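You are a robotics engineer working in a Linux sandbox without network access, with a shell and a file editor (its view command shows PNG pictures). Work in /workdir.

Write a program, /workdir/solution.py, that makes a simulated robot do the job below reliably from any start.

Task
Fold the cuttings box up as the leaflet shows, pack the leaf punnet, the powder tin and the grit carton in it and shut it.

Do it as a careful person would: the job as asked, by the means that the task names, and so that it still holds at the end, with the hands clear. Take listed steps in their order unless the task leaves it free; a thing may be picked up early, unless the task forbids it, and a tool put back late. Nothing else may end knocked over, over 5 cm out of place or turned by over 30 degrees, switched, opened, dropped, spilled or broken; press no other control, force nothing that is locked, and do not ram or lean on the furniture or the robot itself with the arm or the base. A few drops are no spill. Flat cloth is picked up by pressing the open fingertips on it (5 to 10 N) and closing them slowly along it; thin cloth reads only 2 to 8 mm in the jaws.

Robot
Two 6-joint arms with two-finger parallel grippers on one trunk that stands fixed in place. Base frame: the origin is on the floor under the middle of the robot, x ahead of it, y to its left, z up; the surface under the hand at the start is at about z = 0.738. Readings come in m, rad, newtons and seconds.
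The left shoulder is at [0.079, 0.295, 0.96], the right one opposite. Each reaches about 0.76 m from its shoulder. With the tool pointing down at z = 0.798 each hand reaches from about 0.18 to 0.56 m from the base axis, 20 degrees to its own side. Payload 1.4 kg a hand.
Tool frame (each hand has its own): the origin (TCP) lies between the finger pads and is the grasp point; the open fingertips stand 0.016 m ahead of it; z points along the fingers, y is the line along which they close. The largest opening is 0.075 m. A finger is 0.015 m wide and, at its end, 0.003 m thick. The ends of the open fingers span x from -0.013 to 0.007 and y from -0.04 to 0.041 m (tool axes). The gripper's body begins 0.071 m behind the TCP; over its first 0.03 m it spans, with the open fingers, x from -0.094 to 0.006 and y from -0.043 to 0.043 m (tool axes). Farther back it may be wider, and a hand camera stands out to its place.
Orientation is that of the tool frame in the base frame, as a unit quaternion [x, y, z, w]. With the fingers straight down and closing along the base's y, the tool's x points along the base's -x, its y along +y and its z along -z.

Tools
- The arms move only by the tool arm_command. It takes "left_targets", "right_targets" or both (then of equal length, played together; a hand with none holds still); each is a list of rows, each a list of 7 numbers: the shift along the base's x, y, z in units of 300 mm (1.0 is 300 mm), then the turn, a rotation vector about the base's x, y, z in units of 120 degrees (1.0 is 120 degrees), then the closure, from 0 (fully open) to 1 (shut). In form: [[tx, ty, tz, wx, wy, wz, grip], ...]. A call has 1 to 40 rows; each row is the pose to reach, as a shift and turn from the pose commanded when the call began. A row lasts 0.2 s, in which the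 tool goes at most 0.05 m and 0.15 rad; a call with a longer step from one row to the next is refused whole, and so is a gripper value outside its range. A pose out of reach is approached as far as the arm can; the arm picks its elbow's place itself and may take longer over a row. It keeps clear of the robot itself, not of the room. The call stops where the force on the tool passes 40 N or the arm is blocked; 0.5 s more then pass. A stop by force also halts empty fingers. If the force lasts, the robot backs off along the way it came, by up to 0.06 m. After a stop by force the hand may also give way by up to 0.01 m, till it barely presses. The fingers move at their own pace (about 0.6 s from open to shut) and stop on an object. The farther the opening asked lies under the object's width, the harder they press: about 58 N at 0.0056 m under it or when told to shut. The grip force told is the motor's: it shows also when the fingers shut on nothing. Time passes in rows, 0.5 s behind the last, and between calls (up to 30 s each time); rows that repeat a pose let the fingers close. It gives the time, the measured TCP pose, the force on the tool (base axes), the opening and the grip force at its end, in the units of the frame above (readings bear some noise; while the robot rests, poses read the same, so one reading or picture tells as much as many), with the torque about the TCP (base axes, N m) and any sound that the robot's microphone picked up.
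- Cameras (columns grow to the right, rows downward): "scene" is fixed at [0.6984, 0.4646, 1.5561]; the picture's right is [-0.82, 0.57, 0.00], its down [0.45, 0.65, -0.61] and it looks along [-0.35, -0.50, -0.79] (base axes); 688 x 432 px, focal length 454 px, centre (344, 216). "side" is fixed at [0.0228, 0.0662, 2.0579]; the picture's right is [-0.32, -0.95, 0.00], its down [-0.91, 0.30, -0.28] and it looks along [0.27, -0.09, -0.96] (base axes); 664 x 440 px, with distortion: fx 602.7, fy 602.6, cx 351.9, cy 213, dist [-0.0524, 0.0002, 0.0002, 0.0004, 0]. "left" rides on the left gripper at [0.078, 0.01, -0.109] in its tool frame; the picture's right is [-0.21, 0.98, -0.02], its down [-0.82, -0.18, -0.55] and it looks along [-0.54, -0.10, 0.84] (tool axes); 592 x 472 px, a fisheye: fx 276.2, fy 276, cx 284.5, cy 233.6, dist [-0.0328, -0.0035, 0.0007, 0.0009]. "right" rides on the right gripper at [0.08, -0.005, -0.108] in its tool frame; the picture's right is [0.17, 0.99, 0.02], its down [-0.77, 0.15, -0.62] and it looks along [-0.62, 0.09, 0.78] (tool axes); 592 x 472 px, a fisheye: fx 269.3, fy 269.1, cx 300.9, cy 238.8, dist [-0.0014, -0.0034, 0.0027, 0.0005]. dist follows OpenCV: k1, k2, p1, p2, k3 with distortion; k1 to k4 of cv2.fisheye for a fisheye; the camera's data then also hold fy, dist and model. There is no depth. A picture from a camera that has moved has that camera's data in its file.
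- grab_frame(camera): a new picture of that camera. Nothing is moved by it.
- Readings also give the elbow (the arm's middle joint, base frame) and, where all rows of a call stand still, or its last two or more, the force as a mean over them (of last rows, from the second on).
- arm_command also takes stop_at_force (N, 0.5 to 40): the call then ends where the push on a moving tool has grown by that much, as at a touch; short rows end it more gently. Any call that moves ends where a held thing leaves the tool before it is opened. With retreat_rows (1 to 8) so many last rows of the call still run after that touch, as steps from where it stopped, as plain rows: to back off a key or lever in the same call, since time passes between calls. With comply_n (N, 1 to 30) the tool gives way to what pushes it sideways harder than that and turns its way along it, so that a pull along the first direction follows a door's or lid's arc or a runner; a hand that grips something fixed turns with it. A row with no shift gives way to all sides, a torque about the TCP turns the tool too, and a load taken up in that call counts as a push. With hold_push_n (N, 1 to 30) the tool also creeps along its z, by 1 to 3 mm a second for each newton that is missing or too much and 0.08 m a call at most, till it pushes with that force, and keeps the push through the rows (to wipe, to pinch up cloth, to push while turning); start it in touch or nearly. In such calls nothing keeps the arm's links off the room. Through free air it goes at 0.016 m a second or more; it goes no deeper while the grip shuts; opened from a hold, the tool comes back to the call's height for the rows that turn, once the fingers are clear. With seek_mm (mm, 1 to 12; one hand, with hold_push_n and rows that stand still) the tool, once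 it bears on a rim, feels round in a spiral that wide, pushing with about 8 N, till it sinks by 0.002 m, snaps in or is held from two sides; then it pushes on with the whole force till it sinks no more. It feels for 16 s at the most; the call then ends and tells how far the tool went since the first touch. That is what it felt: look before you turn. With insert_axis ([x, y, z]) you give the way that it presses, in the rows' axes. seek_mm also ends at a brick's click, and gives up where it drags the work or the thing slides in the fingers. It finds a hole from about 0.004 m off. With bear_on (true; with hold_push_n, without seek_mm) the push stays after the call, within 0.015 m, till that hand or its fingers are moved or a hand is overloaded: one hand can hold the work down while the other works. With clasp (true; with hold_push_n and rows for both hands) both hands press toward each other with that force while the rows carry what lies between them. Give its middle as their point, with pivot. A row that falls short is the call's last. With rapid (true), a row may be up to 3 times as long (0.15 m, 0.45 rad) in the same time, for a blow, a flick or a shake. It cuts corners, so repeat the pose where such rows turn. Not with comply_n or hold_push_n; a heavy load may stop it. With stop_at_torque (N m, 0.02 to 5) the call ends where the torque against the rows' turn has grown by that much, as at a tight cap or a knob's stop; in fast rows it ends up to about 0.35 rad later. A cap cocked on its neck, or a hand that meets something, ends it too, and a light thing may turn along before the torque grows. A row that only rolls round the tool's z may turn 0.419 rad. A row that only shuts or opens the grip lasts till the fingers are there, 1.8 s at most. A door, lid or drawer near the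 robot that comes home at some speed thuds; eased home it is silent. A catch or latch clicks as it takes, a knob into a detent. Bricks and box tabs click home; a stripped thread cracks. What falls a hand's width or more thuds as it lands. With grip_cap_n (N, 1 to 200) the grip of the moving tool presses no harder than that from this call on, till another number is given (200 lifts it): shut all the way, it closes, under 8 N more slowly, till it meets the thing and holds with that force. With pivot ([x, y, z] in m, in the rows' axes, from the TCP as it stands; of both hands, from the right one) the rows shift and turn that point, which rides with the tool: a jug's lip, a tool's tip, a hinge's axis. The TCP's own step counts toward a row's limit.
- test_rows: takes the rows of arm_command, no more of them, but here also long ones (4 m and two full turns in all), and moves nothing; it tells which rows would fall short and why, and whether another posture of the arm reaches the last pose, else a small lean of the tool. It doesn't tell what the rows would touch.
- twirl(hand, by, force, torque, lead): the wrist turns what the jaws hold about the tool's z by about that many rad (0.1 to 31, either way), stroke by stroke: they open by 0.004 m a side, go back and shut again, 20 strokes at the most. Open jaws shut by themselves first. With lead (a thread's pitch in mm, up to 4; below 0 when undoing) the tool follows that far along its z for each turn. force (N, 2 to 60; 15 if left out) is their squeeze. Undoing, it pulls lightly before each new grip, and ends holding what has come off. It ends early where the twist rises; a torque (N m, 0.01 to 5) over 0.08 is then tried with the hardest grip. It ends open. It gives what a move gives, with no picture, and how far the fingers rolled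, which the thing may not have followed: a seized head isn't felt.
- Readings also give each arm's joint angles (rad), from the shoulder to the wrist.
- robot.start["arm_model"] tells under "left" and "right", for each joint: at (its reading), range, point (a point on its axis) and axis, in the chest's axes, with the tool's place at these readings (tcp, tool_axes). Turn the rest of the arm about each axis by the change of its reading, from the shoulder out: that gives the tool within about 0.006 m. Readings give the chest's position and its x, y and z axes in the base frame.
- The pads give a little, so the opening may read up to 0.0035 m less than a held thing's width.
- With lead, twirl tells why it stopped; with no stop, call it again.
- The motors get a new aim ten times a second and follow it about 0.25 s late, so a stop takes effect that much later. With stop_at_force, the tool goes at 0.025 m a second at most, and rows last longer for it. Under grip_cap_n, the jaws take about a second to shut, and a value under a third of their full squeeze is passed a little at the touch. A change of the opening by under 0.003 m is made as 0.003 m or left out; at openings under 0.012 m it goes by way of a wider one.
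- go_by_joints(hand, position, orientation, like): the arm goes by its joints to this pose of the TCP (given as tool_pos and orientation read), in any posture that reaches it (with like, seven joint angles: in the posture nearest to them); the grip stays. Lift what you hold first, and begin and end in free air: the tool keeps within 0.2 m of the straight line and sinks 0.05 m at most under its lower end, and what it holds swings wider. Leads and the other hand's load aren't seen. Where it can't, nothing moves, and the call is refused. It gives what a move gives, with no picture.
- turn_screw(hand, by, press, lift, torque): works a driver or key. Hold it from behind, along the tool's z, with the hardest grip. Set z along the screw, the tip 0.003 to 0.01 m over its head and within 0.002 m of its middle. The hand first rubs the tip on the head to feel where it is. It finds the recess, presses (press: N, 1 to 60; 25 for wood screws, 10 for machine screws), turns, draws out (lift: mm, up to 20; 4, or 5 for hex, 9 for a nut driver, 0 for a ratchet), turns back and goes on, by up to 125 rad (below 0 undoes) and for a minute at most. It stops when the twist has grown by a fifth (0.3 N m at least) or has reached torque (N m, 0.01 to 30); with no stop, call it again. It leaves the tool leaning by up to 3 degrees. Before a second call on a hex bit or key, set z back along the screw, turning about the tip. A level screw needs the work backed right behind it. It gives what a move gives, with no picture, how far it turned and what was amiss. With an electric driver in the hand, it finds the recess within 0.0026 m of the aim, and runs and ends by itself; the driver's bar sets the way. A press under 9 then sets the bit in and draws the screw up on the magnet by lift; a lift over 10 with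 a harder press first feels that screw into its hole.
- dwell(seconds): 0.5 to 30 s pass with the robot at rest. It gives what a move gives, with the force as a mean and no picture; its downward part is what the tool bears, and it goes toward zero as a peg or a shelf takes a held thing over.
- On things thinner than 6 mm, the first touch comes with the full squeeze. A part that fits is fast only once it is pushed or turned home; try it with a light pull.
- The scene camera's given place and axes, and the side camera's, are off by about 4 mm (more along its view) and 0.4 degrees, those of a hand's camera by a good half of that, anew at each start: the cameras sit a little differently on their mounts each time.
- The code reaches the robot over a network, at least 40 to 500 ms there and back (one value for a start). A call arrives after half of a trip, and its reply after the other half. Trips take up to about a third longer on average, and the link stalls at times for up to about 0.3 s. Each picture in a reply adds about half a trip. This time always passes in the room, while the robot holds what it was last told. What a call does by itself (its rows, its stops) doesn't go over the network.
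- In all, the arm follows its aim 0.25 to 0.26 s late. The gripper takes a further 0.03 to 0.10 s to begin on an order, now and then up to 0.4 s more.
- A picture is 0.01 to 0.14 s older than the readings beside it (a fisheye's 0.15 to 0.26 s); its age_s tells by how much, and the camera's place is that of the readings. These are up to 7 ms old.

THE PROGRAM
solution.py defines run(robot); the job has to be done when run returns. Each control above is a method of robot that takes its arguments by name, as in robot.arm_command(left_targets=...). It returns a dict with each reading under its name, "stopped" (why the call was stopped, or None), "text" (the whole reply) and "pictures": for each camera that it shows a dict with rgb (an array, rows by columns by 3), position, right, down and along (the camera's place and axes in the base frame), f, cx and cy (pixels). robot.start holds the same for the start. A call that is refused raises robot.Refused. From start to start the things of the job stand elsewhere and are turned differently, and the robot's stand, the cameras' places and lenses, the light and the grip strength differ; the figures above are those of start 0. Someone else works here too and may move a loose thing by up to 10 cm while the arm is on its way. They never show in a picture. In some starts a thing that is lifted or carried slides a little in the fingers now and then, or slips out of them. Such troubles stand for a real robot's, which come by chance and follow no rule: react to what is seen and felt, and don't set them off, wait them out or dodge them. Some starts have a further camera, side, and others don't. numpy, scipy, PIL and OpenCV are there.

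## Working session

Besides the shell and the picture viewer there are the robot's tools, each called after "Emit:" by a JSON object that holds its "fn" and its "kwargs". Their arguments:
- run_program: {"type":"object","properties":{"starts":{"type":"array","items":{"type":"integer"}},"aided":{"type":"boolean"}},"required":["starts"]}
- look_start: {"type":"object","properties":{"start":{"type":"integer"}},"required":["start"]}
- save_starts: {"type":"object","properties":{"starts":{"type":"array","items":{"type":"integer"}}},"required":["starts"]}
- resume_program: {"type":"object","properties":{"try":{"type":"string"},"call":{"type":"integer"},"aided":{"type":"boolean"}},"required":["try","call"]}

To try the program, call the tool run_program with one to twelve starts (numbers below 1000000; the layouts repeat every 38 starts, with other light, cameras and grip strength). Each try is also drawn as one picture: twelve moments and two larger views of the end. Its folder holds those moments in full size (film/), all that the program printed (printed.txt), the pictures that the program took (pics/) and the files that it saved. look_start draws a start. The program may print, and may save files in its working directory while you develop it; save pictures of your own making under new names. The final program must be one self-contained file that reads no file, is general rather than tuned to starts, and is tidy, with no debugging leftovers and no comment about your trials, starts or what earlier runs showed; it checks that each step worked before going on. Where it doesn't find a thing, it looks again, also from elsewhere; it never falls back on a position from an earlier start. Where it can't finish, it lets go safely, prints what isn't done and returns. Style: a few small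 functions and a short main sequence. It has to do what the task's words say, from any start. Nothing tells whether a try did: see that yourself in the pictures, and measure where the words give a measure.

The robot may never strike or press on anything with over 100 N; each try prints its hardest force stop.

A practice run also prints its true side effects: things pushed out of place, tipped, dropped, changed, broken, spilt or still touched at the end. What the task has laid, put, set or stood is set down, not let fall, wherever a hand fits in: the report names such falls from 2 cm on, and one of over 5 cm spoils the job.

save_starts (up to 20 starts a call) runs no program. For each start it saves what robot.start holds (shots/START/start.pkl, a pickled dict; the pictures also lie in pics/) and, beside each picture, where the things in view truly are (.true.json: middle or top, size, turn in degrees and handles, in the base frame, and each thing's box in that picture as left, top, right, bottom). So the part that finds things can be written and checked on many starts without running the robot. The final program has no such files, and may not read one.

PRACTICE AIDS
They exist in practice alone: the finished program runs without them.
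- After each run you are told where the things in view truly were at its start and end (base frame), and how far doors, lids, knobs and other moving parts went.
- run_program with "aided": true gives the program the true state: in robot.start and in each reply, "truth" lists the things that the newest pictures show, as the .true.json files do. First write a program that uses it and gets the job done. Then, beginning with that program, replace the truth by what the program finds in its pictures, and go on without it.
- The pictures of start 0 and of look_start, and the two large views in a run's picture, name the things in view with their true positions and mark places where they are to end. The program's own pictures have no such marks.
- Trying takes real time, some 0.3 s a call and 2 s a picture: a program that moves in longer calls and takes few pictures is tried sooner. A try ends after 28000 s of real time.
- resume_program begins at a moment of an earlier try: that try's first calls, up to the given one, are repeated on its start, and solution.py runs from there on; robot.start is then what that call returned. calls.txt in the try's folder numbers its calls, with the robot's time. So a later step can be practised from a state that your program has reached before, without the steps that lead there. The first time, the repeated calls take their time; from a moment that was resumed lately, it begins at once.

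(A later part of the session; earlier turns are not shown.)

```bash
cd /workdir && cat w/p/3_see.py w/p/5_move.py
```

```text
# ---------------------------------------------------------------- seeing

UNSEEN, TABLE, CARD, PUNNET, CARTON, TIN = range(6)
Sight = namedtuple('Sight', 'view camera weight')


def sample(image, pixels, method=cv2.INTER_NEAREST):
    return cv2.remap(image, pixels.astype(np.float32), None, method)


def block(xs, ys, zs):
    return np.stack(np.meshgrid(xs, ys, zs), -1).reshape(-1, 3)


def gripper_parts(width):
    """Corners of the gripper's convex parts in the tool frame."""
    half = width / 2
    finger = np.r_[block((-8, 7), (half, half + 4), [17]), block((-45, 7), (half, half + 22), [-38]),
                   block((-80, 7), (half, half + 27), [-65])]
    return [finger, finger * (1, -1, 1), block((-94, 8), np.linspace(-1, 1, 5) * max(50, half + 30), (-64, -95)),
            block((-80, 0), (-40, 40), (-80, -140))]


def sort_pixels(rgb, clipped):
    """The kind of each pixel of a white-balanced picture. What is of no other kind may be the punnet."""
    red, yellow = np.moveaxis(-np.diff(np.log(rgb)), -1, 0)
    dark = rgb.max(-1) < 24
    greens = red[~dark & (red < -.09) & (red > -.4)]
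    usual = np.median(greens) if len(greens) else -.2
    green = (red < .62 * usual) & (red > usual - .13)
    even = rgb[..., 1] * cv2.blur(1. * green, (61, 61)) < 1.15 * cv2.blur(green * rgb[..., 1], (61, 61))
    rules = {UNSEEN: dark, TABLE: green & even,
             TIN: (red > yellow) & ((red > .58) | (red > .4) & (rgb[..., 0] - rgb[..., 1] > 55)),
             CARTON: (yellow > .55) & (rgb[..., 0] > 90) | (yellow > .38) & (rgb[..., 1] - rgb[..., 2] > 58),
             CARD: (red > .02) & (red + yellow > .17) | clipped & (yellow > .09)}
    return np.uint8(np.select(list(rules.values()), list(rules), PUNNET))


def table_top(kinds):
    """The convex region that the table spans."""
    table = cv2.morphologyEx(np.uint8(kinds == TABLE), cv2.MORPH_OPEN, np.ones((15, 15)))
    return cv2.fillConvexPoly(table, cv2.convexHull(cv2.findNonZero(table)), 1) if table.any() else table


class View:
    """A picture of a hand's camera, with its pixels sorted by their colour against the gripper's grey."""

    def __init__(self, picture, arm):
        self.lens, self.arm, self.q = picture, arm, arm.q
        axes = Rotation.from_matrix(np.c_[picture['right'], picture['down'], picture['along']]).as_matrix()
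        self.mount = inv(arm.read) @ pose(1000 * np.array(picture['position']), axes)
        self.camera = self.expected()
        rgb = cv2.GaussianBlur(picture['rgb'].astype(np.float32), (0, 0), .8)
        grey = sample(rgb, self.project(block([0], range(-22, 23, 2), range(-90, -70, 2)), self.mount)[None])[0] + 8
        clipped = rgb[..., 0] > 240
        rgb = (rgb + 8) / np.median(grey / grey[:, 1:2], axis=0)
        self.redness = rgb[..., 0] - rgb[..., 1]
        self.kinds = sort_pixels(rgb, clipped)
        for part in gripper_parts(arm.width):
            cv2.fillConvexPoly(self.kinds, cv2.convexHull(self.project(part, self.mount).astype(np.int32)), UNSEEN)
        self.evidence = table_top(self.kinds) * (np.float32(self.kinds == CARD) - (self.kinds == TABLE))

    def expected(self):
        """The camera's pose by the arm's model."""
        return self.arm.tool(self.q) @ self.mount @ moved(ROOM, self.arm.errors[3])

    def project(self, points, camera=None):
        lens = self.lens
        local = apply(inv(self.camera if camera is None else camera), points)
        off = norm(local[..., :2], axis=-1) + 1e-9
        angle = np.minimum(np.arctan2(off, local[..., 2]), 1.4)
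        scale = angle * np.polyval([*lens['dist'][::-1], 1], angle ** 2) / off
        return local[..., :2] * scale[..., None] * (lens['f'], lens['fy']) + (lens['cx'], lens['cy'])

    def silhouette(self, points):
        mask = np.zeros_like(self.kinds)
        for outline in np.split(np.int32(16 * self.project(points)), RIM_ENDS):
            cv2.fillPoly(mask, [outline], 1, shift=4)
        return mask

    def trace(self, box, reach):
        """Seeks the box's outline within reach pixels; returns how far given edges lie from what was found."""
        points, outward, normal = box_edges(box)
        pixels = self.project(points)
        across = unit(self.project(points + np.cross(normal, outward)) - pixels)[:, ::-1] * (1, -1)
        across *= np.sign(np.sum((self.project(points + outward) - pixels) * across, 1, keepdims=True))
        face = HALF_CARD * np.sign(np.sum((self.project(points + normal) - pixels) * across, 1, keepdims=True))
        hidden = sample(self.silhouette(points), pixels[:, None] + np.c_[[2, 6]] * across[:, None]).any(1)
        lines = self.project(points + face * normal)[:, None]
        lines = lines + np.arange(-reach - 5, reach + 5.1, .25)[:, None] * across[:, None]
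        kinds, level = sample(self.kinds, lines), sample(self.redness, lines, cv2.INTER_CUBIC)
        step = (level[:, 16:-24] - level[:, 24:-16]) * (kinds[:, 8:-32] == CARD) * (kinds[:, 40:] == TABLE)
        keep = np.flatnonzero(~hidden & (step.max(1) > .2 * np.ptp(level, axis=1)))
        found = lines[keep, step[keep].argmax(1) + 20]

        def misfit(edges, camera=None):
            return np.sum((self.project((edges[0] + face * edges[2])[keep], camera) - found) * across[keep], 1)
        return misfit


def match(box, views):
    """How well the box covers the card and spares the table in these views."""
    points = box_edges(box)[0]
    return sum(view.evidence[view.silhouette(points) > 0].sum() for view in views)


def search(box, views, names, steps):
    """Changes the named values of the box by ever smaller steps for as long as it matches better."""
    best = match(box, views)
    for step in steps:
        before = None
        while best != before:
            before = best
            for name, change in ((n, s * step / (3 if n == 'yaw' else 1)) for n in names for s in (1, -1)):
                trial = {**box, name: box[name] + change}
                if (score := match(trial, views)) > best:
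                    best, box = score, trial
    return box


def find_blank(views):
    guesses = [search(flat_box(420, 0, yaw), views, PLACE, (60, 24)) for yaw in range(0, 360, 45)]
    guesses = sorted(guesses, key=lambda box: match(box, views))[-4:]
    best = max((search(box, views, PLACE, (12, 6)) for box in guesses), key=lambda box: match(box, views))
    reverse = flat_box(*apply(box_frame(best), (0, 112, 0))[:2], best['yaw'] + 180)
    return max(best, search(reverse, views, PLACE, (24, 12, 6)), key=lambda box: match(box, views))


def fit_box(box, views, spread):
    """Fits the values named in spread to the box's outline; spread tells how far each may be off."""
    names, sizes = list(spread), np.array(list(spread.values()))
    first, x = np.array([box[name] for name in names], float), np.zeros(len(names))

    def state(x):
        return {**box, **dict(zip(names, first + sizes * x))}

    def misfit(x):
        edges = box_edges(state(x))
        return np.concatenate([x] + [trace(edges) / 2 for trace in traces])

    for reach in (12, 8, 5, 3):
        traces = [view.trace(state(x), reach) for view in views]
        x = least_squares(misfit, x, loss='soft_l1', f_scale=reach / 8, ftol=1e-3).x
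    return state(x), np.sum(abs(misfit(x)[len(x):]) < 1)


def make_out(guess, views, creases):
    """The box's place and the angles of these creases; None if too little of its outline is seen."""
    box = search(guess, views, PLACE, (24, 12, 4))
    for name in creases * 2:
        angles = box[name], *range(-42 if 'ear' in name else -6, guess[name] + 14, 6)
        box = max(({**box, name: angle} for angle in angles),
                  key=lambda trial: match(trial, views) - 2 * abs(trial[name] - guess[name]))
    spread = {name: 5 if name in creases else 2 if box[name] else .3 for name in [*PANELS][1:]}
    box, fitted = fit_box(search(box, views, PLACE, (4, 2)), views, {**spread, 'x': 5, 'y': 5, 'yaw': 2})
    return {name: box[name] for name in (*PLACE, *creases)} if fitted > 120 else None


def sight(view, blank):
    """Where a view's camera stood against the flat blank, and how surely; None if it shows too little of it."""
    blank = search(blank, [view], PLACE, (12, 6, 3))
    edges = box_edges(blank)
    for reach in (20, 12, 8, 4, 3):
        trace = view.trace(blank, reach)
        fit = least_squares(lambda x: np.r_[x / np.repeat([10, .04], 3), trace(edges, view.camera @ moved(ROOM, x))],
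                            np.zeros(6), x_scale=np.repeat([1, .004], 3), loss='cauchy', f_scale=reach / 4, ftol=1e-4)
        view.camera = view.camera @ moved(ROOM, fit.x)
    if np.sum(abs(fit.fun) < 1) < max(80, .75 * len(fit.fun)):
        return None
    spread = 2 * inv(fit.jac.T @ fit.jac) + np.diag(np.repeat([.4, .002], 3) ** 2)
    return Sight(view, inv(flat_pose(*map(blank.get, PLACE))) @ view.camera, inv(np.linalg.cholesky(spread)))


def calibrate(arms, series):
    """Sets the arms' errors from series of (the blank, sights of it there); returns the blank at its last place."""
    def misfit(x):
        for arm, errors in zip(arms, x[:48].reshape(2, 4, 6)):
            arm.assume(USUAL_ERRORS + errors * ERROR_SIZES)
        return np.concatenate([x[:48]] + [s.weight @ gap(ROOM, inv(flat_pose(*place) @ s.camera) @ s.view.expected())
                                          for place, (_, sights) in zip(x[48:].reshape(-1, 3), series) for s in sights])

    x = np.r_[np.zeros(48), [blank[name] for blank, _ in series for name in PLACE]]
    for scale in (30, 1.5):
        x = least_squares(misfit, x, loss='soft_l1', f_scale=scale, ftol=1e-3).x
    misfit(x)
    return flat_box(*x[-3:])


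# ---------------------------------------------------------------- moving and looking

# A pose on a hand's way: the tool's point `at` (from the shut fingertips) is at `place` and presses with `push`.
Way = namedtuple('Way', 'place axes opening push at seconds', defaults=(None, 0 * Z, 0 * Z, 0))
ROW_TIME, MOST_ROWS = .2, 40


class Stopped(Failed):
    """A move was cut short."""


def stay(way, seconds):
    return way._replace(seconds=seconds)


def expect_height(arm, lowest, highest):
    """Stops where the fingers have sunk or are held up too far, since the card is then not as it should be."""
    if not lowest < arm.tip()[2, 3] - arm.goal[2, 3] < highest:
        raise Stopped('the card did not give as it should')


class Job:
    """The robot and what it knows of the box and the things. `fore` is the arm at the box's front."""

    def __init__(self, robot):
        self.robot, self.arms = robot, [Arm(robot.start, name) for name in ('left', 'right')]
        self.box, self.things, self.series, self.clicks = flat_box(380, 45, 180), {}, [], 0

    @property
    def frame(self):
        return box_frame(self.box)

    @property
    def fore(self):
        return self.arms[int(self.frame[1, 1] > 0)]

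    @property
    def rear(self):
        return self.arms[int(self.frame[1, 1] <= 0)]

    def go(self, arm, *ways, **options):
        self.move({arm: ways}, **options)

    def both(self, *pairs, **options):
        self.move(dict(zip((self.fore, self.rear), zip(*pairs))), **options)

    def move(self, paths, frame=None, speed=120, spin=35, **options):
        """Leads arms together through their ways, which are in the box frame unless another is given."""
        frame = self.frame if frame is None else frame
        mirror = np.diag([1, np.sign(np.linalg.det(frame)), 1, 1])
        rows = {arm: [] for arm in paths}
        for ways in zip(*paths.values()):
            legs, times = [], [ROW_TIME]
            for arm, way in zip(paths, ways):
                at, push = apply(mirror, way.at), frame[:3, :3] @ way.push
                first = arm.goal @ pose(at)
                change = gap(first, frame @ pose(way.place, way.axes) @ mirror)
                legs.append((arm, at, first, change, arm.push, push))
                times += [way.seconds, norm(change[:3]) / speed, np.degrees(norm(change[3:])) / spin,
                          norm(push - arm.push) / 20]
                if way.opening not in (None, arm.opening):
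                    times.append(.4 + abs(way.opening - arm.opening) / 45)
                    arm.opening = way.opening
            count = int(np.ceil(max(times) / ROW_TIME - 1e-6))
            for arm, at, first, change, before, push in legs:
                rows[arm] += [arm.row(moved(first, t * change) @ pose(-at), before + t * (push - before), at)
                              for t in np.arange(1, count + 1) / count]
        self.play(rows, options)

    def play(self, rows, options):
        for i in range(0, max(map(len, rows.values())), MOST_ROWS):
            self.send({arm: rows[arm][i:i + MOST_ROWS] for arm in rows}, options)

    def send(self, rows, options):
        """Plays rows. Where card merely leaves the jaws the robot stops too; then both arms go on as they were."""
        targets = {arm.name + '_targets': arm.targets(rows[arm]) for arm in rows}
        strides = [norm(np.diff(t[:, :6], axis=0, prepend=0).reshape(-1, 2, 3), axis=2) for t in targets.values()]
        reply = self.robot.arm_command(**{name: t.tolist() for name, t in targets.items()},
                                       rapid=bool(np.any(np.concatenate(strides) > (.16, .069))), **options)
        self.clicks += reply['text'].count('click')
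        for arm in self.arms:
            arm.note(reply)
        why = reply['stopped']
        lost = [arm for arm in self.arms if why or f'{arm.name} hand out of reach' in reply['text']]
        for arm in lost:
            arm.sent, arm.in_step = arm.read, False
        if why and 'left the tool' in why:
            done = int(re.search(r'\d+', why + ' 1').group()) - 1
            rest = {arm: rows[arm][done:] + rows[arm][-1:] for arm in rows}
            count = max(map(len, rest.values()))
            self.play({arm: arm.eased(rest.get(arm, [arm.last_row] * count)) for arm in self.arms}, {})
        elif lost:
            for arm in lost:
                arm.restart()
            raise Stopped(why or 'a pose was out of reach')

    def settle(self, arm):
        """A stop leaves the commanded pose unknown; in free air this sets it anew."""
        with suppress(self.robot.Refused):
            reply = self.robot.go_by_joints(hand=arm.name, position=(arm.sent[:3, 3] / 1000).tolist(),
                                            orientation=Rotation.from_matrix(arm.sent[:3, :3]).as_quat().tolist(),
                                            like=np.insert(arm.q, 2, 0).tolist())
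            arm.note(reply)
            arm.in_step = not reply['stopped']

    def rise(self, *arms, height=80, loosen=0):
        """Takes the push off these hands, opens them by `loosen`, and lifts them straight up."""
        paths = {}
        for arm in arms:
            place, axes = arm.goal[:3, 3], arm.goal[:3, :3]
            paths[arm] = (Way(place, axes), Way(place, axes, min(75, arm.width + loosen) if loosen else None),
                          Way((*place[:2], max(height, place[2])), axes))
        self.move(paths, ROOM)
        for arm in arms:
            if not arm.in_step:
                self.settle(arm)

    def park(self, *arms):
        self.rise(*arms)
        self.move({arm: [Way((0, -210, 130), aim(150)) if arm is self.fore else Way((0, 310, 130), aim(210))]
                   for arm in arms}, speed=200)

    def spread_arms(self):
        self.rise(*self.arms)
        self.move({arm: [Way((360, 320 * arm.side, 130), aim(-20 * arm.side))] for arm in self.arms}, ROOM, speed=200)

    def see(self, ways, frame=None):
        self.move({arm: (way, stay(way, .6)) for arm, way in ways.items()}, frame, speed=180)
        return [View(self.robot.grab_frame(camera=arm.name)['pictures'][arm.name], arm) for arm in ways]

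    def see_box(self, height=130, aslant=False):
        self.rise(*self.arms, height=height - 30)
        rear = Way((0, 280, height - 70), aim(180, -40), 0) if aslant else Way((0, 225, height), aim(270), 0)
        return self.see({self.fore: Way((0, -75, height), aim(90), 0), self.rear: rear})

    def look(self, hoped, height=130):
        """Sees where the box is and how far the creases in `hoped` are folded, then parks both hands."""
        for extra in (0, 60):
            seen = make_out({**self.box, **hoped}, self.see_box(height + extra, aslant='lid' in hoped), [*hoped])
            if seen:
                self.box.update(seen)
                return self.park(*self.arms)
        raise Failed('the box cannot be made out')

    def until(self, done, act, hoped, what, height=130):
        """Acts and looks until done() holds."""
        for _ in range(8):
            try:
                act()
            except Stopped:
                self.rise(*self.arms, height=height, loosen=10)
            self.look(hoped, height)
            if done():
                return
        raise Failed(what)
```

```bash
cd /workdir && cat w/p/7_fold.py w/p/8_shut.py
```

```text
# ---------------------------------------------------------------- folding

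def hold_down(job, arm, y, axes, force=22, z=3):
    spot = np.array([0, y, z])
    job.go(arm, Way((0, y, 90), axes, 0), Way(spot + 12 * Z, axes))
    job.go(arm, Way(spot, axes), Way(spot, axes, 0, -2 * Z, seconds=.4), Way(spot, axes, 0, -force * Z, seconds=2),
           speed=30)


def nip(job, arm, crease, out, length, axes, rocks=(14, 22)):
    """Starts a fold: one finger presses behind the crease, the other grips the panel's edge, and the hand rocks."""
    axis, finger, spot = np.cross(out, Z), np.sign(axes[:, 1] @ out), crease - 4 * out + HALF_CARD * Z

    def way(angle, span, opening, force=0, height=0, share=0, seconds=0):
        rock = turn(axis, angle)
        return Way(spot + height * Z + rock @ out * span * share, rock @ axes, opening,
                   -force * Z - .33 * max(force - 4, 0) * out, finger * span * (share - .5) * Y, seconds)

    span, wide = length + 4, length + 12
    job.go(arm, way(-3, wide, wide, height=70), way(-3, wide, wide, height=12),
           way(-3, wide, wide, height=10, seconds=.6))
    job.go(arm, way(-3, wide, wide), way(-3, wide, wide, 2, share=.2, seconds=.4), way(-3, wide, wide, 24, share=.2),
           way(-3, span, 0, 24, share=.2, seconds=1), speed=30, grip_cap_n=13.5)
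    if arm.width > span + 1:  # The outer finger has caught the table's edge: ease it up over that.
        job.go(arm, way(2, span, 0, 24, share=.2, seconds=4))
    for angle in rocks:
        if arm.width < length - 8:
            raise Stopped('the edge slipped')
        job.go(arm, way(angle, span, 0, 24, seconds=1.6), way(angle, span, 0, 24, seconds=2.6))
    job.go(arm, way(15, span, 0, 24), way(15, span, span + 8, 3, seconds=.4), way(15, span + 8, None),
           way(15, span + 8, None, height=30), way(0, span + 8, None, height=70))


def swing(job, arm, crease, out, length, axes, first, lean, angle, seconds, moment, last):
    """Lifts a started panel on one fingertip and holds it overfolded, so that it springs back to about upright."""
    axis, edge, opening = np.cross(out, Z), length * out - HALF_CARD * Z, 48
    tilt = turn(axis, -lean)
    at = (-6 * np.sign(axes[2, 0].round(2)), opening / 2 * np.sign(axes[:, 1] @ out), 0)

    def way(place, push=0 * Z):
        return Way(crease + place, tilt @ axes, opening, push, at)

    def under(fold, effort=0, bite=0, off=0, height=0):
        return way(turn(axis, fold) @ edge - 11 * tilt @ Z + off * out + height * Z,
                   turn(axis, fold) @ (effort * moment / length * Z - bite * out))

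    def behind(fold, effort):
        return way(turn(axis, fold) @ (edge - 11 * out), effort * moment / (length - 11) * turn(axis, fold) @ Z)

    low, middle, high, upright = np.clip((16, 35, 55, 90), first, 90 - lean)
    job.go(arm, under(low, off=12, height=70), under(low, off=12, height=10))
    job.go(arm, under(low, off=10), under(low, off=-1), stay(under(low + 1, .2, 4.5), .6), under(middle, .7, 4.5),
           under(high, .9, 2), under(upright, 1), speed=30)
    job.go(arm, *(behind(fold, 1.1) for fold in range(100, angle - 10, 20)), stay(behind(angle, last), 1),
           stay(behind(angle, last), seconds), speed=40)
    job.go(arm, behind(.85 * angle, .5), behind(.68 * angle, .1), behind(.53 * angle, 0),
           way(turn(axis, angle / 2) @ edge + 15 * Z + 8 * out), speed=50)
    job.rise(arm)


def raise_sides(job):
    def flat():
        return [s for s in (-1, 1) if job.box['side', s] < 74]

    def act():
        for s in flat()[::-1]:
            if job.box['side', s] < 8:
                nip(job, job.fore, np.array([81.5 * s, -40, HALF_CARD]), s * X, 51, aim(90))
        job.go(job.fore, Way((-120, -50, 90), aim(90, 30)))
        hold_down(job, job.rear, 45, aim(270, -38))
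        for s in flat():
            swing(job, job.fore, np.array([81.5 * s, -40, HALF_CARD]), s * X, 51, aim(90, 30), job.box['side', s],
                  lean=7 + 2 * s, angle=151, seconds=10, moment=160, last=3.3)

    ears = {('ear', s, end): -20 for s in (-1, 1) for end in (-1, 1)}
    job.until(lambda: not flat(), act, {('side', -1): 89, ('side', 1): 89, **ears}, 'the sides are not up')


def fold_ear(job, arm, s, end, seen):
    """Pinches an ear and turns it well past the right angle to which it springs back; tells whether it was held."""
    def way(fold, opening, height=30, finger=0):
        place = (81.5 * s, 66 * end, 0) + turn(Z, fold * s * end) @ (0, 46 * end, height)
        axes = aim(180 + (max(fold, 10 + 10 * s) - 90) * s * end)
        return Way(place, axes, opening, at=finger * opening / 2 * Y)

    first = max(seen, 0)
    job.go(arm, way(seen - 28, 64, 70, -end), way(seen - 28, 64, 30, -end), way(first - 18, 64, 30, -end))
    job.go(arm, way(first + 6 + 8 * s, 0), grip_cap_n=20)
    job.go(arm, *(way(fold, 0) for fold in np.linspace(first + 23, 143, 7)), stay(way(143, 0), 6))
    held = arm.width > 1
    job.go(arm, way(120, 0), way(95, 0), way(86, 0), way(86, 16), way(86, 16, 70))
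    return held


def fold_ears(job, end):
    def out():
        return [s for s in (-1, 1) if s not in turned or job.box['ear', s, end] < 60]

    def act():
        if end < 0:
            hold_down(job, job.rear, 145, aim(270, -35), 20)
        else:
            hold_down(job, job.fore, -95, aim(180, 30))
        for s in out():
            seen = job.box['ear', s, end]
            if fold_ear(job, job.fore if end < 0 else job.rear, s, end, seen if s in turned else min(seen, -20)):
                turned.add(s)

    turned = set()
    job.until(lambda: not out(), act, {('ear', -1, end): 84, ('ear', 1, end): 84}, 'the ears are not folded in')


def fold_ears_in(job):
    fold_ears(job, -1)
    fold_ears(job, 1)


def outer_finger(y, z, tilt, opening, push=(0, 0)):
    """A way of the fore hand's finger that is farther from the lid."""
    return Way((0, y, z), aim(180, tilt), opening, (0, *push), opening / 2 * Y)


def lift_front(job):
    """Gets a finger under the inner wall, lifts the front wall by it and starts the crease at the wall's top."""
    def arc(y, z, radius, angle, tilt, moment=140, bite=0):
        lift = turn(X, -angle)[1:, 1:]
        return outer_finger(*((y, z) - radius * lift[:, 0]), tilt, 42, lift @ (bite, moment / radius))

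    arm = job.fore
    job.go(arm, outer_finger(-190, 40, 36, 42), outer_finger(-190, 12, 36, 42), grip_cap_n=200)
    job.go(arm, outer_finger(-186, 4, 36, 42), outer_finger(-170, 4, 36, 42), outer_finger(-168, 5, 36, 42, (1.5, .5)),
           outer_finger(-165, 19, 36, 42, (1.5, 1)), speed=30)
    job.go(arm, *(arc(-69, HALF_CARD, radius, angle, 38, bite=bite) for radius, angle, bite in (
        (96, 25, 1), (92, 40, .5), (84, 55, 0), (76, 72, 0), (72, 86, 0), (71, 97, 0))), speed=40)
    job.go(arm, *(stay(arc(-69, 53, 22, angle, 90 - .4 * angle, 170), 1) for angle in (125, 145, 165, 185)), speed=30)
    expect_height(arm, -13, 20)
    job.go(arm, *(stay(arc(-64, 53, 22, angle, 10, 170), 1.4) for angle in (205, 225, 225, 225)), speed=30)
    job.go(arm, arc(-66, 53, 30, 220, 10, 50), arc(-66, 53, 40, 190, 20, 0), arc(-66, 53, 50, 160, 30, 0),
           outer_finger(-50, 115, 30, 42), speed=50)


def lock_front(job):
    """One finger backs the front wall while the other folds the inner wall over the ears and presses it home."""
    def fork(angle, radius, tilt, push, wall=-70.5, shut=False):
        _, y, z = (0, -66, 54) + turn(X, -angle) @ Y * -radius
        cos, sin = np.cos(np.radians(tilt)), np.sin(np.radians(tilt))
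        span = (y - wall) / cos if tilt > 0 else (y - wall) * cos + (z - 53) * sin
        return Way((0, y, z), aim(180, tilt), 0 if shut else span, (0, *push), -span / 2 * Y, 2 * shut)

    arm = job.fore
    job.go(arm, outer_finger(-160, 110, 30, 42), outer_finger(-160, 28, 60, 50), grip_cap_n=200)
    job.go(arm, outer_finger(-125, 32, 60, 50, (.3, 0)), outer_finger(-100, 36, 60, 50, (1, -.5)),
           outer_finger(-72, 35, 58, 50, (3.5, -1)), speed=35)
    job.go(arm, fork(155, 28, 44, (3.5, -2), -72), fork(175, 28, 30, (3, -3.5), -72), speed=30)
    for way in (fork(200, 31, 12, (2.5, -5), -72), fork(220, 38, -3, (1.5, -5), -72), fork(238, 45, -15, (0, -4), -72)):
        job.go(arm, way, speed=30)
        expect_height(arm, -20, 13)
    for angle, radius, tilt, down, grip in ((250, 42, -15, 0, 15), (262, 39, -12, 0, 30), (262, 37, 0, 0, 30),
                                            (262, 37, 0, 10, 8), (262, 37, 0, 22, 18)):
        if job.clicks < 2:
            job.go(arm, fork(angle, radius, tilt, (0, -down), shut=True), speed=30, grip_cap_n=grip)
    job.go(arm, fork(262, 37, 0, (0, 0), shut=True))
    job.go(arm, stay(outer_finger(-76, 18, 0, 20), 2), outer_finger(-80, 80, 0, 28))


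def fold_front(job):
    def act():
        if job.box['front'] + job.box['top'] + job.box['inner'] < 7:
            nip(job, job.fore, np.array([0, -127, HALF_CARD]), -Y, 48.6, aim(180), (16, 26, 34))
        hold_down(job, job.rear, 40, aim(270, -42))
        if job.box['front'] < 35:
            lift_front(job)
        lock_front(job)
        if job.clicks:
            job.park(job.rear)
            hold_down(job, job.fore, -64, aim(120), 24, z=55)

    locked = {'front': 90, 'top': 87, 'inner': 93}
    job.until(lambda: job.clicks >= 2 and job.box['front'] > 62, act, locked, 'the front wall is not locked')
    job.box.update(locked)


def raise_wings_and_flap(job):
    def flat():
        return [s for s in (-1, 1) if job.box['wing', s] < 87]

    def act():
        for s in flat()[::-1]:
            if job.box['wing', s] < 9:
                nip(job, job.rear, np.array([77 * s, 200, HALF_CARD]), s * X, 43, aim(270))
        if job.box['flap'] < 9:
            nip(job, job.rear, np.array([0, 248, HALF_CARD]), Y, 43, aim(180))
        job.go(job.rear, Way((0, 300, 100), aim(270, -36)))
        hold_down(job, job.fore, 130, aim(185, 21))
        for s in flat():
            swing(job, job.rear, np.array([77 * s, 208, HALF_CARD]), s * X, 43, aim(270, -36), job.box['wing', s],
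                  lean=6 + s, angle=168, seconds=1, moment=140, last=2.2)
        if job.box['flap'] < 63:
            job.go(job.rear, Way((0, 310, 100), aim(180, -15)))
            swing(job, job.rear, np.array([0, 248, HALF_CARD]), Y, 43, aim(180), job.box['flap'],
                  lean=15, angle=127, seconds=2, moment=130, last=1.1)

    job.until(lambda: not flat() and job.box['flap'] >= 63, act, {('wing', -1): 93, ('wing', 1): 93, 'flap': 77},
              "the lid's wings and flap are not up")


# ---------------------------------------------------------------- packing and shutting

def packing_axes(job, arm, kind):
    return aim(180 if kind == CARTON else 270 if arm is job.rear else 90)


def box_place(job, kind):
    return apply(inv(job.frame), job.things[kind].place)


def in_box(job, kind):
    return all(abs(box_place(job, kind)[:2]) < (65, 52))


def put_in(job, kind, slot):
    """Carries a thing to its slot, or back again if it does not go down there; tells whether it was set in."""
    arm = pick(job, kind)
    held, width = arm.tip(), arm.width
    place, axes, square = held[:3, 3], held[:3, :3], packing_axes(job, arm, kind)
    s = 1 if arm is job.rear else -1
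    lifted, gate = Way((*place[:2], 45), axes), Way((0, 80 + 230 * s, 78), aim(180 + 30 * s))
    job.go(arm, lifted, frame=ROOM)
    with suppress(Stopped):
        job.go(arm, gate, Way(slot + 78 * Z, square))
        if arm.width < width - 8:
            return False
        if set_down(job, arm, slot + (place[2] + 2 * HALF_CARD) * Z, square):
            return True
    job.rise(arm)
    job.go(arm, gate)
    job.go(arm, lifted, frame=ROOM)
    set_down(job, arm, place, axes, ROOM)
    return False


def set_right(job, kind, slot):
    """Grips a thing that lies in the box anew and moves it to its slot; tells whether it was set down there."""
    arm = job.fore if slot[1] < 0 else job.rear
    place, axes = box_place(job, kind), packing_axes(job, arm, kind)
    job.spread_arms()
    job.go(arm, Way(place + 80 * Z, axes, job.things[kind].width + 10), Way(place + 35 * Z, axes), grip_cap_n=200)
    job.go(arm, Way(place + 10 * Z, axes), speed=30)
    job.go(arm, Way(place + 10 * Z, axes, 0, seconds=2.5), Way(place + 20 * Z, axes), speed=30, grip_cap_n=8)
    return set_down(job, arm, slot + 10 * Z, axes)


def pack_one(job, kind, slot):
    """Packs a thing until it is seen at its slot, clear of where the lid's wings and flap come down."""
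    for _ in range(8):
        done = False
        with suppress(Stopped):
            done = (set_right if in_box(job, kind) else put_in)(job, kind, slot)
        job.rise(*job.arms, loosen=8)
        job.park(*job.arms)
        before = job.things[kind]
        thing = job.things[kind] = (find_things(job, job.see({job.fore: Way((0, 40, 110), aim(90), 75)})).get(kind)
                                    or find_things(job, survey(job)).get(kind, before))
        place, unsure = box_place(job, kind), abs(thing.length - before.length) / 2  # Glare may hide one end of it.
        if done and norm(place - slot) < 8 + unsure and place[1] - thing.width / 2 > -52:
            return
    if not in_box(job, kind):
        raise Failed(f'the {NAMES[kind]} is not packed')


def pack(job):
    end = np.sign(box_place(job, TIN)[1])
    for kind, x, y in ((PUNNET, -36, 6), (CARTON, 31, 4 - 23 * end), (TIN, 31, 4 + 29 * end)):
        pack_one(job, kind, np.array([x, y, 0]))
    job.look({})


def on_lid(angle, distance, off=1):
    """A place over the lid's outside, with the back wall upright, and the direction into the lid there."""
    axes = turn(X, 90 + angle)
    return (0, 69, 52.5) + axes @ (0, distance, -HALF_CARD - off), axes @ Z


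def start_back_wall(job):
    """One hand holds the front wall while the other lifts the lid by a wing, so that it stays off the table."""
    def wall(height, opening, force=0):
        return Way((-38, -66, height), aim(180, 12, 0), opening, -force * Z)

    def wing(angle, opening=0, height=0, effort=0):
        lift = turn(X, angle)
        return Way((75, 69, HALF_CARD + height) + lift @ (0, 130, 26), aim(270, .2 * angle - 12), opening,
                   effort * lift @ (0, .5, 1.2))

    job.go(job.fore, wall(80, 30), wall(32, 30))
    job.go(job.fore, stay(wall(32, 0), 1.6), wall(32, 0, 8), grip_cap_n=20)
    job.go(job.rear, wing(0, 26, 50), wing(0, 26))
    job.go(job.rear, stay(wing(0), 1.6), grip_cap_n=12)
    job.go(job.rear, *(wing(angle, effort=1) for angle in (15, 35, 52, 64)), stay(wing(64, effort=1), 8), speed=60)
    job.go(job.rear, wing(50, effort=.7), wing(37), stay(wing(37, 20), 1), wing(37, 20, 40), speed=60)
    job.go(job.rear, Way((90, 300, 160), aim(220, -30)))
    job.go(job.fore, wall(32, 0), wall(32, 24), wall(70, 24))


def raise_back_wall(job):
    """The fore hand backs the box while the rear hand pushes the back wall upright and the lid half over."""
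    def stop(force, y=-72, z=40):
        return outer_finger(y, z, 60, 0, (force, -.3 * force))

    def under(radius, angle, tilt, effort=1):
        lift = turn(X, angle)
        return Way((0, 69, HALF_CARD) + lift @ Y * radius, aim(180, -tilt), 56,
                   effort * lift @ (0, -.7, 160 / radius), 28 * Y)

    def over(angle, tilt):
        place, inward = on_lid(angle, 42, 1.5)
        return Way(place, aim(180, -tilt), 56, 3.3 * inward, 28 * Y)

    job.go(job.rear, Way((0, 290, 80), aim(180, -65), 56, at=28 * Y), grip_cap_n=200)
    job.go(job.fore, stop(0, -95, 65), stop(0, -85), grip_cap_n=200)
    job.both((stop(0, -80), under(150, 24, 65, 0)), (stop(1), under(95, 38, 65, .3)), speed=50)
    job.both((stop(2), under(84, 55, 63)), (stop(2), under(82, 75, 60)), speed=40)
    job.both((stop(3), over(28, 60)), speed=40)
    job.both((stop(2), over(44, 58)), (stop(1), over(57, 52)), speed=30)


def tuck_lid(job):
    """The rear hand holds the back wall while the fore hand cups the lid's end, tucks the flap in and presses."""
    def back(push, down=1, tilt=62, opening=56):
        return Way((0, 71.5, 37), aim(180, -tilt), opening, (0, -push, -down), -opening / 2 * Y)

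    def cup(angle, distance, push=0, down=0, tilt=16, off=1, opening=40):
        return Way(on_lid(angle, distance, off)[0], aim(180, tilt), opening, (0, push, -down), -opening / 2 * Y)

    job.go(job.rear, back(1.5, 3.5, 46), speed=30)
    job.go(job.fore, outer_finger(-125, 52, 60, 0), outer_finger(-115, 155, 60, 40), cup(36, 118))
    job.both((cup(45, 118), back(1.5, 3, 46)), (stay(cup(46, 118, -.3, .3), 2), back(.5)), speed=30)
    job.both((cup(47, 110, .3, .7), back(1)), (cup(53, 106, 1, 1.5), back(1.5)), speed=20)
    job.both((cup(61, 95, 3, 2.5), back(3)), speed=20)
    job.both((cup(67, 95, 2.9, 4), back(3)), speed=20)
    job.both((cup(75, 95, 2.3, 5, 12), back(2.6)), speed=20)
    expect_height(job.fore, -25, 8)
    job.both((cup(78, 95, 1.5, 5, 12), back(2.5)), (cup(79, 95, .5, 4, 8, opening=52), back(2.5)), speed=20)
    job.both((cup(80, 96, 0, 3, -12, opening=52), back(2.5)), (cup(81, 96, 0, 3, -12), back(2.5)), speed=20)
    home = cup(90, 96, 0, 8, -3)
    job.both((home, back(3, 0)), (stay(home, 12), back(3, 0)), speed=20)
    job.go(job.rear, back(0, 0, 62, 62), Way((0, 120, 110), aim(180, -50)))
    job.park(job.rear)
    job.go(job.fore, stay(cup(90, 96, tilt=-3, opening=46), 2), cup(90, 96, tilt=-3, off=40, opening=46), speed=30)


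def shut(job):
    def act():
        if job.box['back'] + job.box['lid'] < 14:
            start_back_wall(job)
        raise_back_wall(job)
        tuck_lid(job)

    job.until(lambda: job.box['back'] > 83 and job.box['back'] + job.box['lid'] > 176.8, act,
              {'lid': 92, 'back': 88, 'flap': 88}, 'the lid is not shut', height=190)
    job.spread_arms()


STEPS = (('laying out the blank', lay_out_blank), ('sides up', raise_sides), ('ears in', fold_ears_in),
         ('front wall up and locked', fold_front), ('wings and flap up', raise_wings_and_flap),
         ('packing', pack), ('back wall up and lid shut', shut))


def run(robot):
    job = Job(robot)
    for number, (_, step) in enumerate(STEPS):
        try:
            step(job)
        except (Failed, robot.Refused) as why:
            print(f'Stopped: {why}. Not done: {", ".join(name for name, _ in STEPS[number:])}.')
            with suppress(Failed, robot.Refused):
                job.rise(*job.arms, height=150, loosen=10)
            return
    print('The box is folded, packed and shut.')
```

View /workdir/runs/078_start404/film.png

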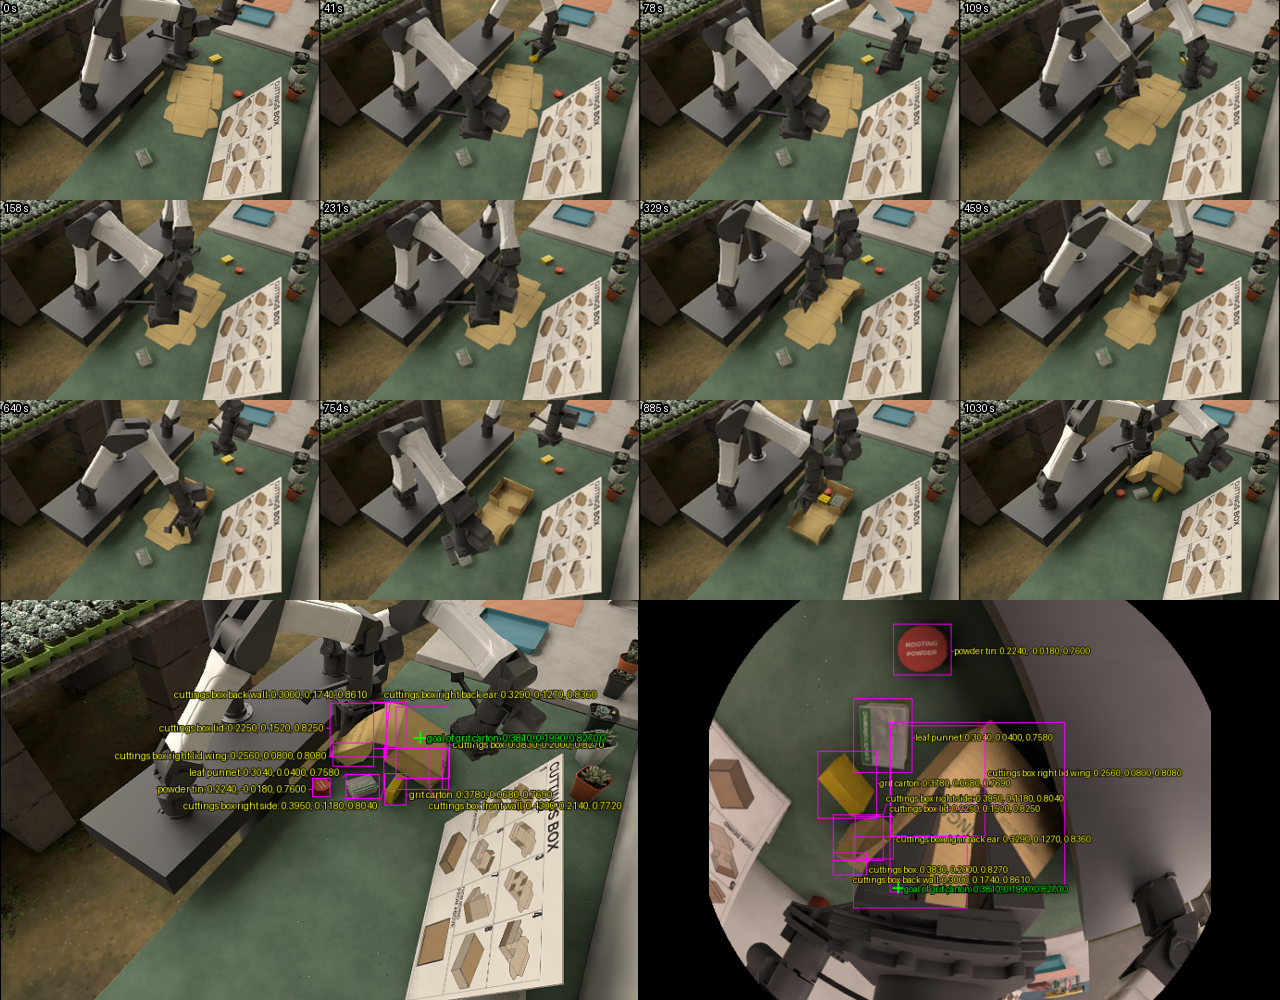

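```bash
cd /workdir && tail -50 runs/078_start404/calls.txt | cut -c1-260; ls runs/078_start404/pics | tail -20; cat sol lq sm; cat w/dev.py
```

```text
296 890.0 s arm_command
297 892.9 s arm_command
298 895.9 s arm_command
299 899.3 s arm_command
300 903.1 s arm_command
301 912.2 s arm_command
302 916.1 s arm_command
303 920.1 s arm_command
304 922.8 s arm_command
305 925.8 s arm_command
306 928.5 s arm_command
307 931.8 s arm_command
308 936.1 s arm_command
309 938.7 s arm_command
310 940.7 s arm_command
311 942.5 s arm_command
312 943.7 s arm_command
313 948.2 s arm_command
314 952.0 s arm_command
315 954.3 s arm_command
316 956.2 s arm_command
317 957.8 s arm_command
318 959.8 s arm_command
319 963.2 s arm_command
320 964.8 s arm_command
321 969.0 s arm_command
322 969.5 s grab_frame
323 970.3 s grab_frame
324 972.5 s arm_command
325 974.9 s arm_command
326 977.9 s arm_command
327 980.9 s arm_command
328 984.4 s arm_command
329 988.5 s arm_command
330 991.5 s arm_command
331 995.5 s arm_command
332 996.8 s go_by_joints
333 998.4 s arm_command
334 1002.8 s arm_command
335 1003.3 s grab_frame
336 1004.1 s grab_frame
337 1006.5 s arm_command
338 1009.1 s arm_command
339 1012.0 s arm_command
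340 1015.0 s arm_command
341 1018.4 s arm_command
342 1022.4 s arm_command
343 1024.9 s arm_command
344 1027.7 s arm_command
345 1030.2 s arm_command
311_left.json
311_left.png
323_left.json
323_left.png
329_left.json
329_left.png
341_left.json
341_left.png
344_left.json
344_left.png
345_right.json
345_right.png
375_left.json
375_left.png
376_right.json
376_right.png
389_left.json
389_left.png
390_right.json
390_right.png
#!/bin/bash
printf "import sys;sys.path.insert(0,'/workdir/w')\nimport dev\ndef run(robot): dev.run(robot,$1)\n" > /workdir/solution.py
#!/bin/bash
# ./lq RUN from to : log without things, looks' moves and small ear/side changes
W=400 /workdir/lg $1 $2 $3 | grep -v "look:\|see_box:" | sed -E 's/ +(punnet|der tin|carton)=\[[^]]*\]//g; s/ (ear..|side.)=(8[3-9]|9[0-2])(\([0-9]+\))?//g; s/([a-z_]+):[0-9]+ /\1 /; s/ [0-9]+cpu//; s/\.[0-9] / /g' | cut -c1-${W:-140}
#!/bin/bash
# ./sm RUN : one summary per start
for d in /workdir/runs/$1_*; do python3 - $d <<'P'
import sys,re
d=sys.argv[1];out=[];L=open(d+'/log.txt').read().split('\n');n=0
for l in L:
    if l[:1].isdigit(): n=l.split()[0]
    if l.startswith('STEP'): out.append(f'{l.split()[2][:5]}@{l.split()[1]}:')
    elif l.startswith('LOOK'): out[-1]+='L'
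    elif re.search(r's slide_blank:\d+ .* 15\] ',l): out[-1]+='d'
    elif re.search(r's survey:',l) and ' 200]' not in l: out[-1]+='s'
    elif re.search(r's pick:\d+ .* 7\] ',l): out[-1]+='p'
    elif re.search(r's set_right:.* 20\] ',l): out[-1]+='r'
    elif re.search(r's nip:.* w[0-9]\.',l): out[-1]+='n'
    if '!!' in l and 'heard: click' not in l: out[-1]+=f'[{n} {l.split()[2]} {l.split("!!")[1][:90]}]'
    if l.startswith('END'): out.append(l[:60])
print(d.split('_')[-1],*out)
P
done
"""dev wrapper round main.py: logs calls, truth against vision, saves states and views"""
import sys,os,pickle,time,traceback,shutil,copy
import main
from dv import *
SKIP=('play','go','both','move','send','see','rise','park','<listcomp>','see_box','spread_arms','arm_command','grab_frame','call','<dictcomp>','wrapped','look_')
class Proxy:
    def __init__(s,robot):
        s.r=robot;s.start=robot.start;s.Refused=robot.Refused;s.n=0;s.T={};s.raw={};s.G=np.eye(4);s.told={};s.f=open('log.txt','w');s.job=None;s.clock=0
        os.makedirs('st',exist_ok=True);os.makedirs('v',exist_ok=True);shutil.copy('/workdir/w/main.py','main_.py');s.truth(robot.start)
    def say(s,*a,**k): print(*a,**k,file=s.f,flush=True)
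    def truth(s,r):
        if r.get('truth'): s.raw.update(things(r['truth']));s.shift()
        s.clock=r.get('clock',s.clock)
    def shift(s):
        s.T={n:{**t,'centre':apply(s.G,1000*np.array(t['centre']))/1000,'yaw':t.get('yaw',0)+np.degrees(np.arctan2(s.G[1,0],s.G[0,0]))} if 'centre' in t else t for n,t in s.raw.items()}
    def changes(s):
        if 'cuttings box' not in s.T: return ''
        b=true_box(s.T);b['tilt']=s.T['cuttings box'].get('tilt',0) or 0
        t={k:v for k,v in b.items() if abs(v-s.told.get(k,0))>.95};s.told.update(t);out=' '.join(f'{short(k)}={v:.0f}' for k,v in t.items())
        for n,x in s.T.items():
            if not n.startswith('cuttings') and 'centre' in x:
                c=np.array(x['centre'])*1000
                if n in s.told and norm(c-s.told[n])>2: out+=f' {n[-7:]}={c.round().astype(int)}'
                if n not in s.told or norm(c-s.told[n])>2: s.told[n]=c
        return out
    def caller(s):
        f=sys._getframe(1)
        while f.f_code.co_name in SKIP: f=f.f_back
        return f'{f.f_code.co_name}:{f.f_lineno}'
    def arm_command(s,**k):
        r=s.r.arm_command(**k);s.n+=1;s.truth(r);out=[];s.last=r
        for a in s.job.arms:
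            if a.name+'_targets' in k:
                b=copy.copy(a);b.note(r);F=s.job.frame;e=gap(a.goal,b.tip())
                out.append(f"{'FK'[a is s.job.rear]}{a.name[0]} at{apply(inv(F),a.goal[:3,3]).round().astype(int)} off{(e[:3]@F[:3,:3]).round().astype(int)} w{b.width:.1f}".replace('  ',' ').replace('  ',' ').replace('[ ','['))
        extra=[l for l in r['text'].split('\n') if l and not l.startswith(('left_','right_','chest','clock','left joints','right joints','stops so far'))]
        s.say(s.n,f'{s.clock:.0f}s',s.caller(),*out,'|',s.changes(),*(['!!',*extra] if extra else []))
        return r
    def grab_frame(s,**k):
        r=s.r.grab_frame(**k);s.n+=1;s.truth(r);return r
    def go_by_joints(s,**k):
        try: r=s.r.go_by_joints(**k)
        except s.Refused as e: s.n+=1;s.say(s.n,f'{s.clock:.0f}s settle:0 | !! refused',e);raise
        s.n+=1;s.truth(r);s.say(s.n,f'{s.clock:.0f}s settle:0',k['hand'],(1000*(np.array(r[k['hand']+'_tool_pos'])-k['position'])).round(1),'|',r['stopped']);return r
    def dwell(s,**k):
        r=s.r.dwell(**k);s.n+=1;s.truth(r);return r
    def save(s):
        pickle.dump(({k:[] if k=='series' else v for k,v in vars(s.job).items() if k!='robot'},s.n,s.raw,s.G),open(f'st/{s.n}.pkl','wb'))
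def wrap(owner,name,after=None,before=None):
    f=getattr(owner,name)
    def wrapped(*a,**k):
        if before: before(*a,**k)
        t=time.process_time();r=f(*a,**k);wrap.took=time.process_time()-t
        if after: after(r,*a,**k)
        return r
    setattr(owner,name,wrapped)
def setup(robot):
    P=Proxy(robot)
    def made(r,job,*a): P.job=job
    wrap(Job,'__init__',made)
    def seen(views,job,*a,**k): pickle.dump((views,dict(job.box),dict(job.things),P.T),open(f'v/{P.n}.pkl','wb'))
    def state(v): return {k:x for k,x in vars(v).items() if k in('lens','arm','q','mount','camera','width','read')}
    View.__getstate__=state
    def viewed(r,v,pic,arm): v.width,v.read=arm.width,arm.read
    wrap(View,'__init__',viewed)
    wrap(Job,'see',seen);wrap(Job,'move',lambda *a,**k:P.save())
    def looked(r,job,*a,**k):
        if 'cuttings box' in P.T:
            t=true_box(P.T);t['yaw']=nearest(t['yaw'],job.box['yaw'],360);P.say('LOOK',P.n,f'{wrap.took:.0f}cpu','err:',show(job.box,t,1.5),'|',P.changes())
        else: P.say('LOOK',P.n,show(job.box,tol=3))
        P.save()
    wrap(Job,'look',looked)
    def found(r,*a,**k):
        P.say('THINGS',P.n,*[f"{NAMES[k][-6:]} {t.place[:2].round()} {t.length:.0f}x{t.width:.0f}"+(f" err{(t.place-1000*np.array(P.T[NAMES[k]]['centre']))[:2].round()} {nearest(t.heading-P.T[NAMES[k]].get('yaw',0),0):.0f}deg;" if NAMES[k] in P.T else ';') for k,t in r.items()])
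    wrap(main,'find_things',found)
    def cal(r,arms,series):
        t=true_box(P.raw);P.G=flat_pose(*map(r.get,PLACE))@inv(flat_pose(*map(t.get,PLACE)))@pose(-Z*(1000*P.raw['cuttings box']['centre'][2]-1.5));P.shift();P.changes()
        P.say('CAL',P.n,[len(s) for _,s in series],show(r),'true',show(t),f'{wrap.took:.0f}cpu')
    wrap(main,'calibrate',cal)
    def step(name,f):
        def wrapped(job): P.say('STEP',P.n,name);P.save();f(job)
        return name,wrapped
    main.STEPS=tuple(step(*s) for s in main.STEPS)
    return P
def run(robot,first=0,last=99,state=None,do=None):
    P=setup(robot);main.STEPS=main.STEPS[first:last+1]
    if do: main.STEPS=(('extra',do),)+main.STEPS
    if state:
        d,P.n,T,P.G=pickle.load(open('/workdir/runs/'+state+'.pkl','rb'));P.raw={**T,**P.raw};P.shift()
        def init(job,robot): vars(job).update(d);job.robot=robot;P.job=job
        Job.__init__=init
    main.print=lambda *a:(P.say('END',*a),print(*a))
    try: main.run(P)
    except Exception: P.say('END CRASH',traceback.format_exc());print('crash')
```

```bash
cd /workdir && cat w/mont.py | head -30; ls runs/078_start404/film; python w/mont.py /tmp/m.png 3 runs/078_start404/pics/{344_left,375_left,389_left,345_right,376_right,390_right}.png; ./sol ""
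```

```text
import sys,cv2,numpy as np
def mont(files,out,cols=3,scale=1.0,labels=None):
    ims=[cv2.imread(f) if isinstance(f,str) else f for f in files]
    ims=[cv2.resize(i,None,fx=scale,fy=scale,interpolation=cv2.INTER_AREA if scale<1 else cv2.INTER_CUBIC) for i in ims]
    h=max(i.shape[0] for i in ims);w=max(i.shape[1] for i in ims)
    rows=(len(ims)+cols-1)//cols
    M=np.zeros((rows*h,cols*w,3),np.uint8)
    for k,i in enumerate(ims):
        r,c=divmod(k,cols);M[r*h:r*h+i.shape[0],c*w:c*w+i.shape[1]]=i
        if labels: cv2.putText(M,str(labels[k]),(c*w+4,r*h+18),0,0.6,(0,255,255),2)
    cv2.imwrite(out,M)
if __name__=='__main__':
    mont(sys.argv[4:],sys.argv[1],int(sys.argv[2]),float(sys.argv[3]),[f.split('/')[-1] for f in sys.argv[4:]])
00_0s.png
01_41s.png
02_78s.png
03_109s.png
04_158s.png
05_231s.png
06_329s.png
07_459s.png
08_640s.png
09_754s.png
10_885s.png
11_1030s.pngTraceback (most recent call last):
  File "/workdir/w/mont.py", line 13, in <module>
    mont(sys.argv[4:],sys.argv[1],int(sys.argv[2]),float(sys.argv[3]),[f.split('/')[-1] for f in sys.argv[4:]])
                                                   ~~~~~^^^^^^^^^^^^^
ValueError: could not convert string to float: 'runs/078_start404/pics/344_left.png'
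```

```bash
cd /workdir && cp w/main.py w/final_v1.py; python w/mont.py /tmp/m.png 3 0.8 runs/078_start404/pics/{344_left,375_left,389_left,345_right,376_right,390_right}.png
```

```text
(no output)
```

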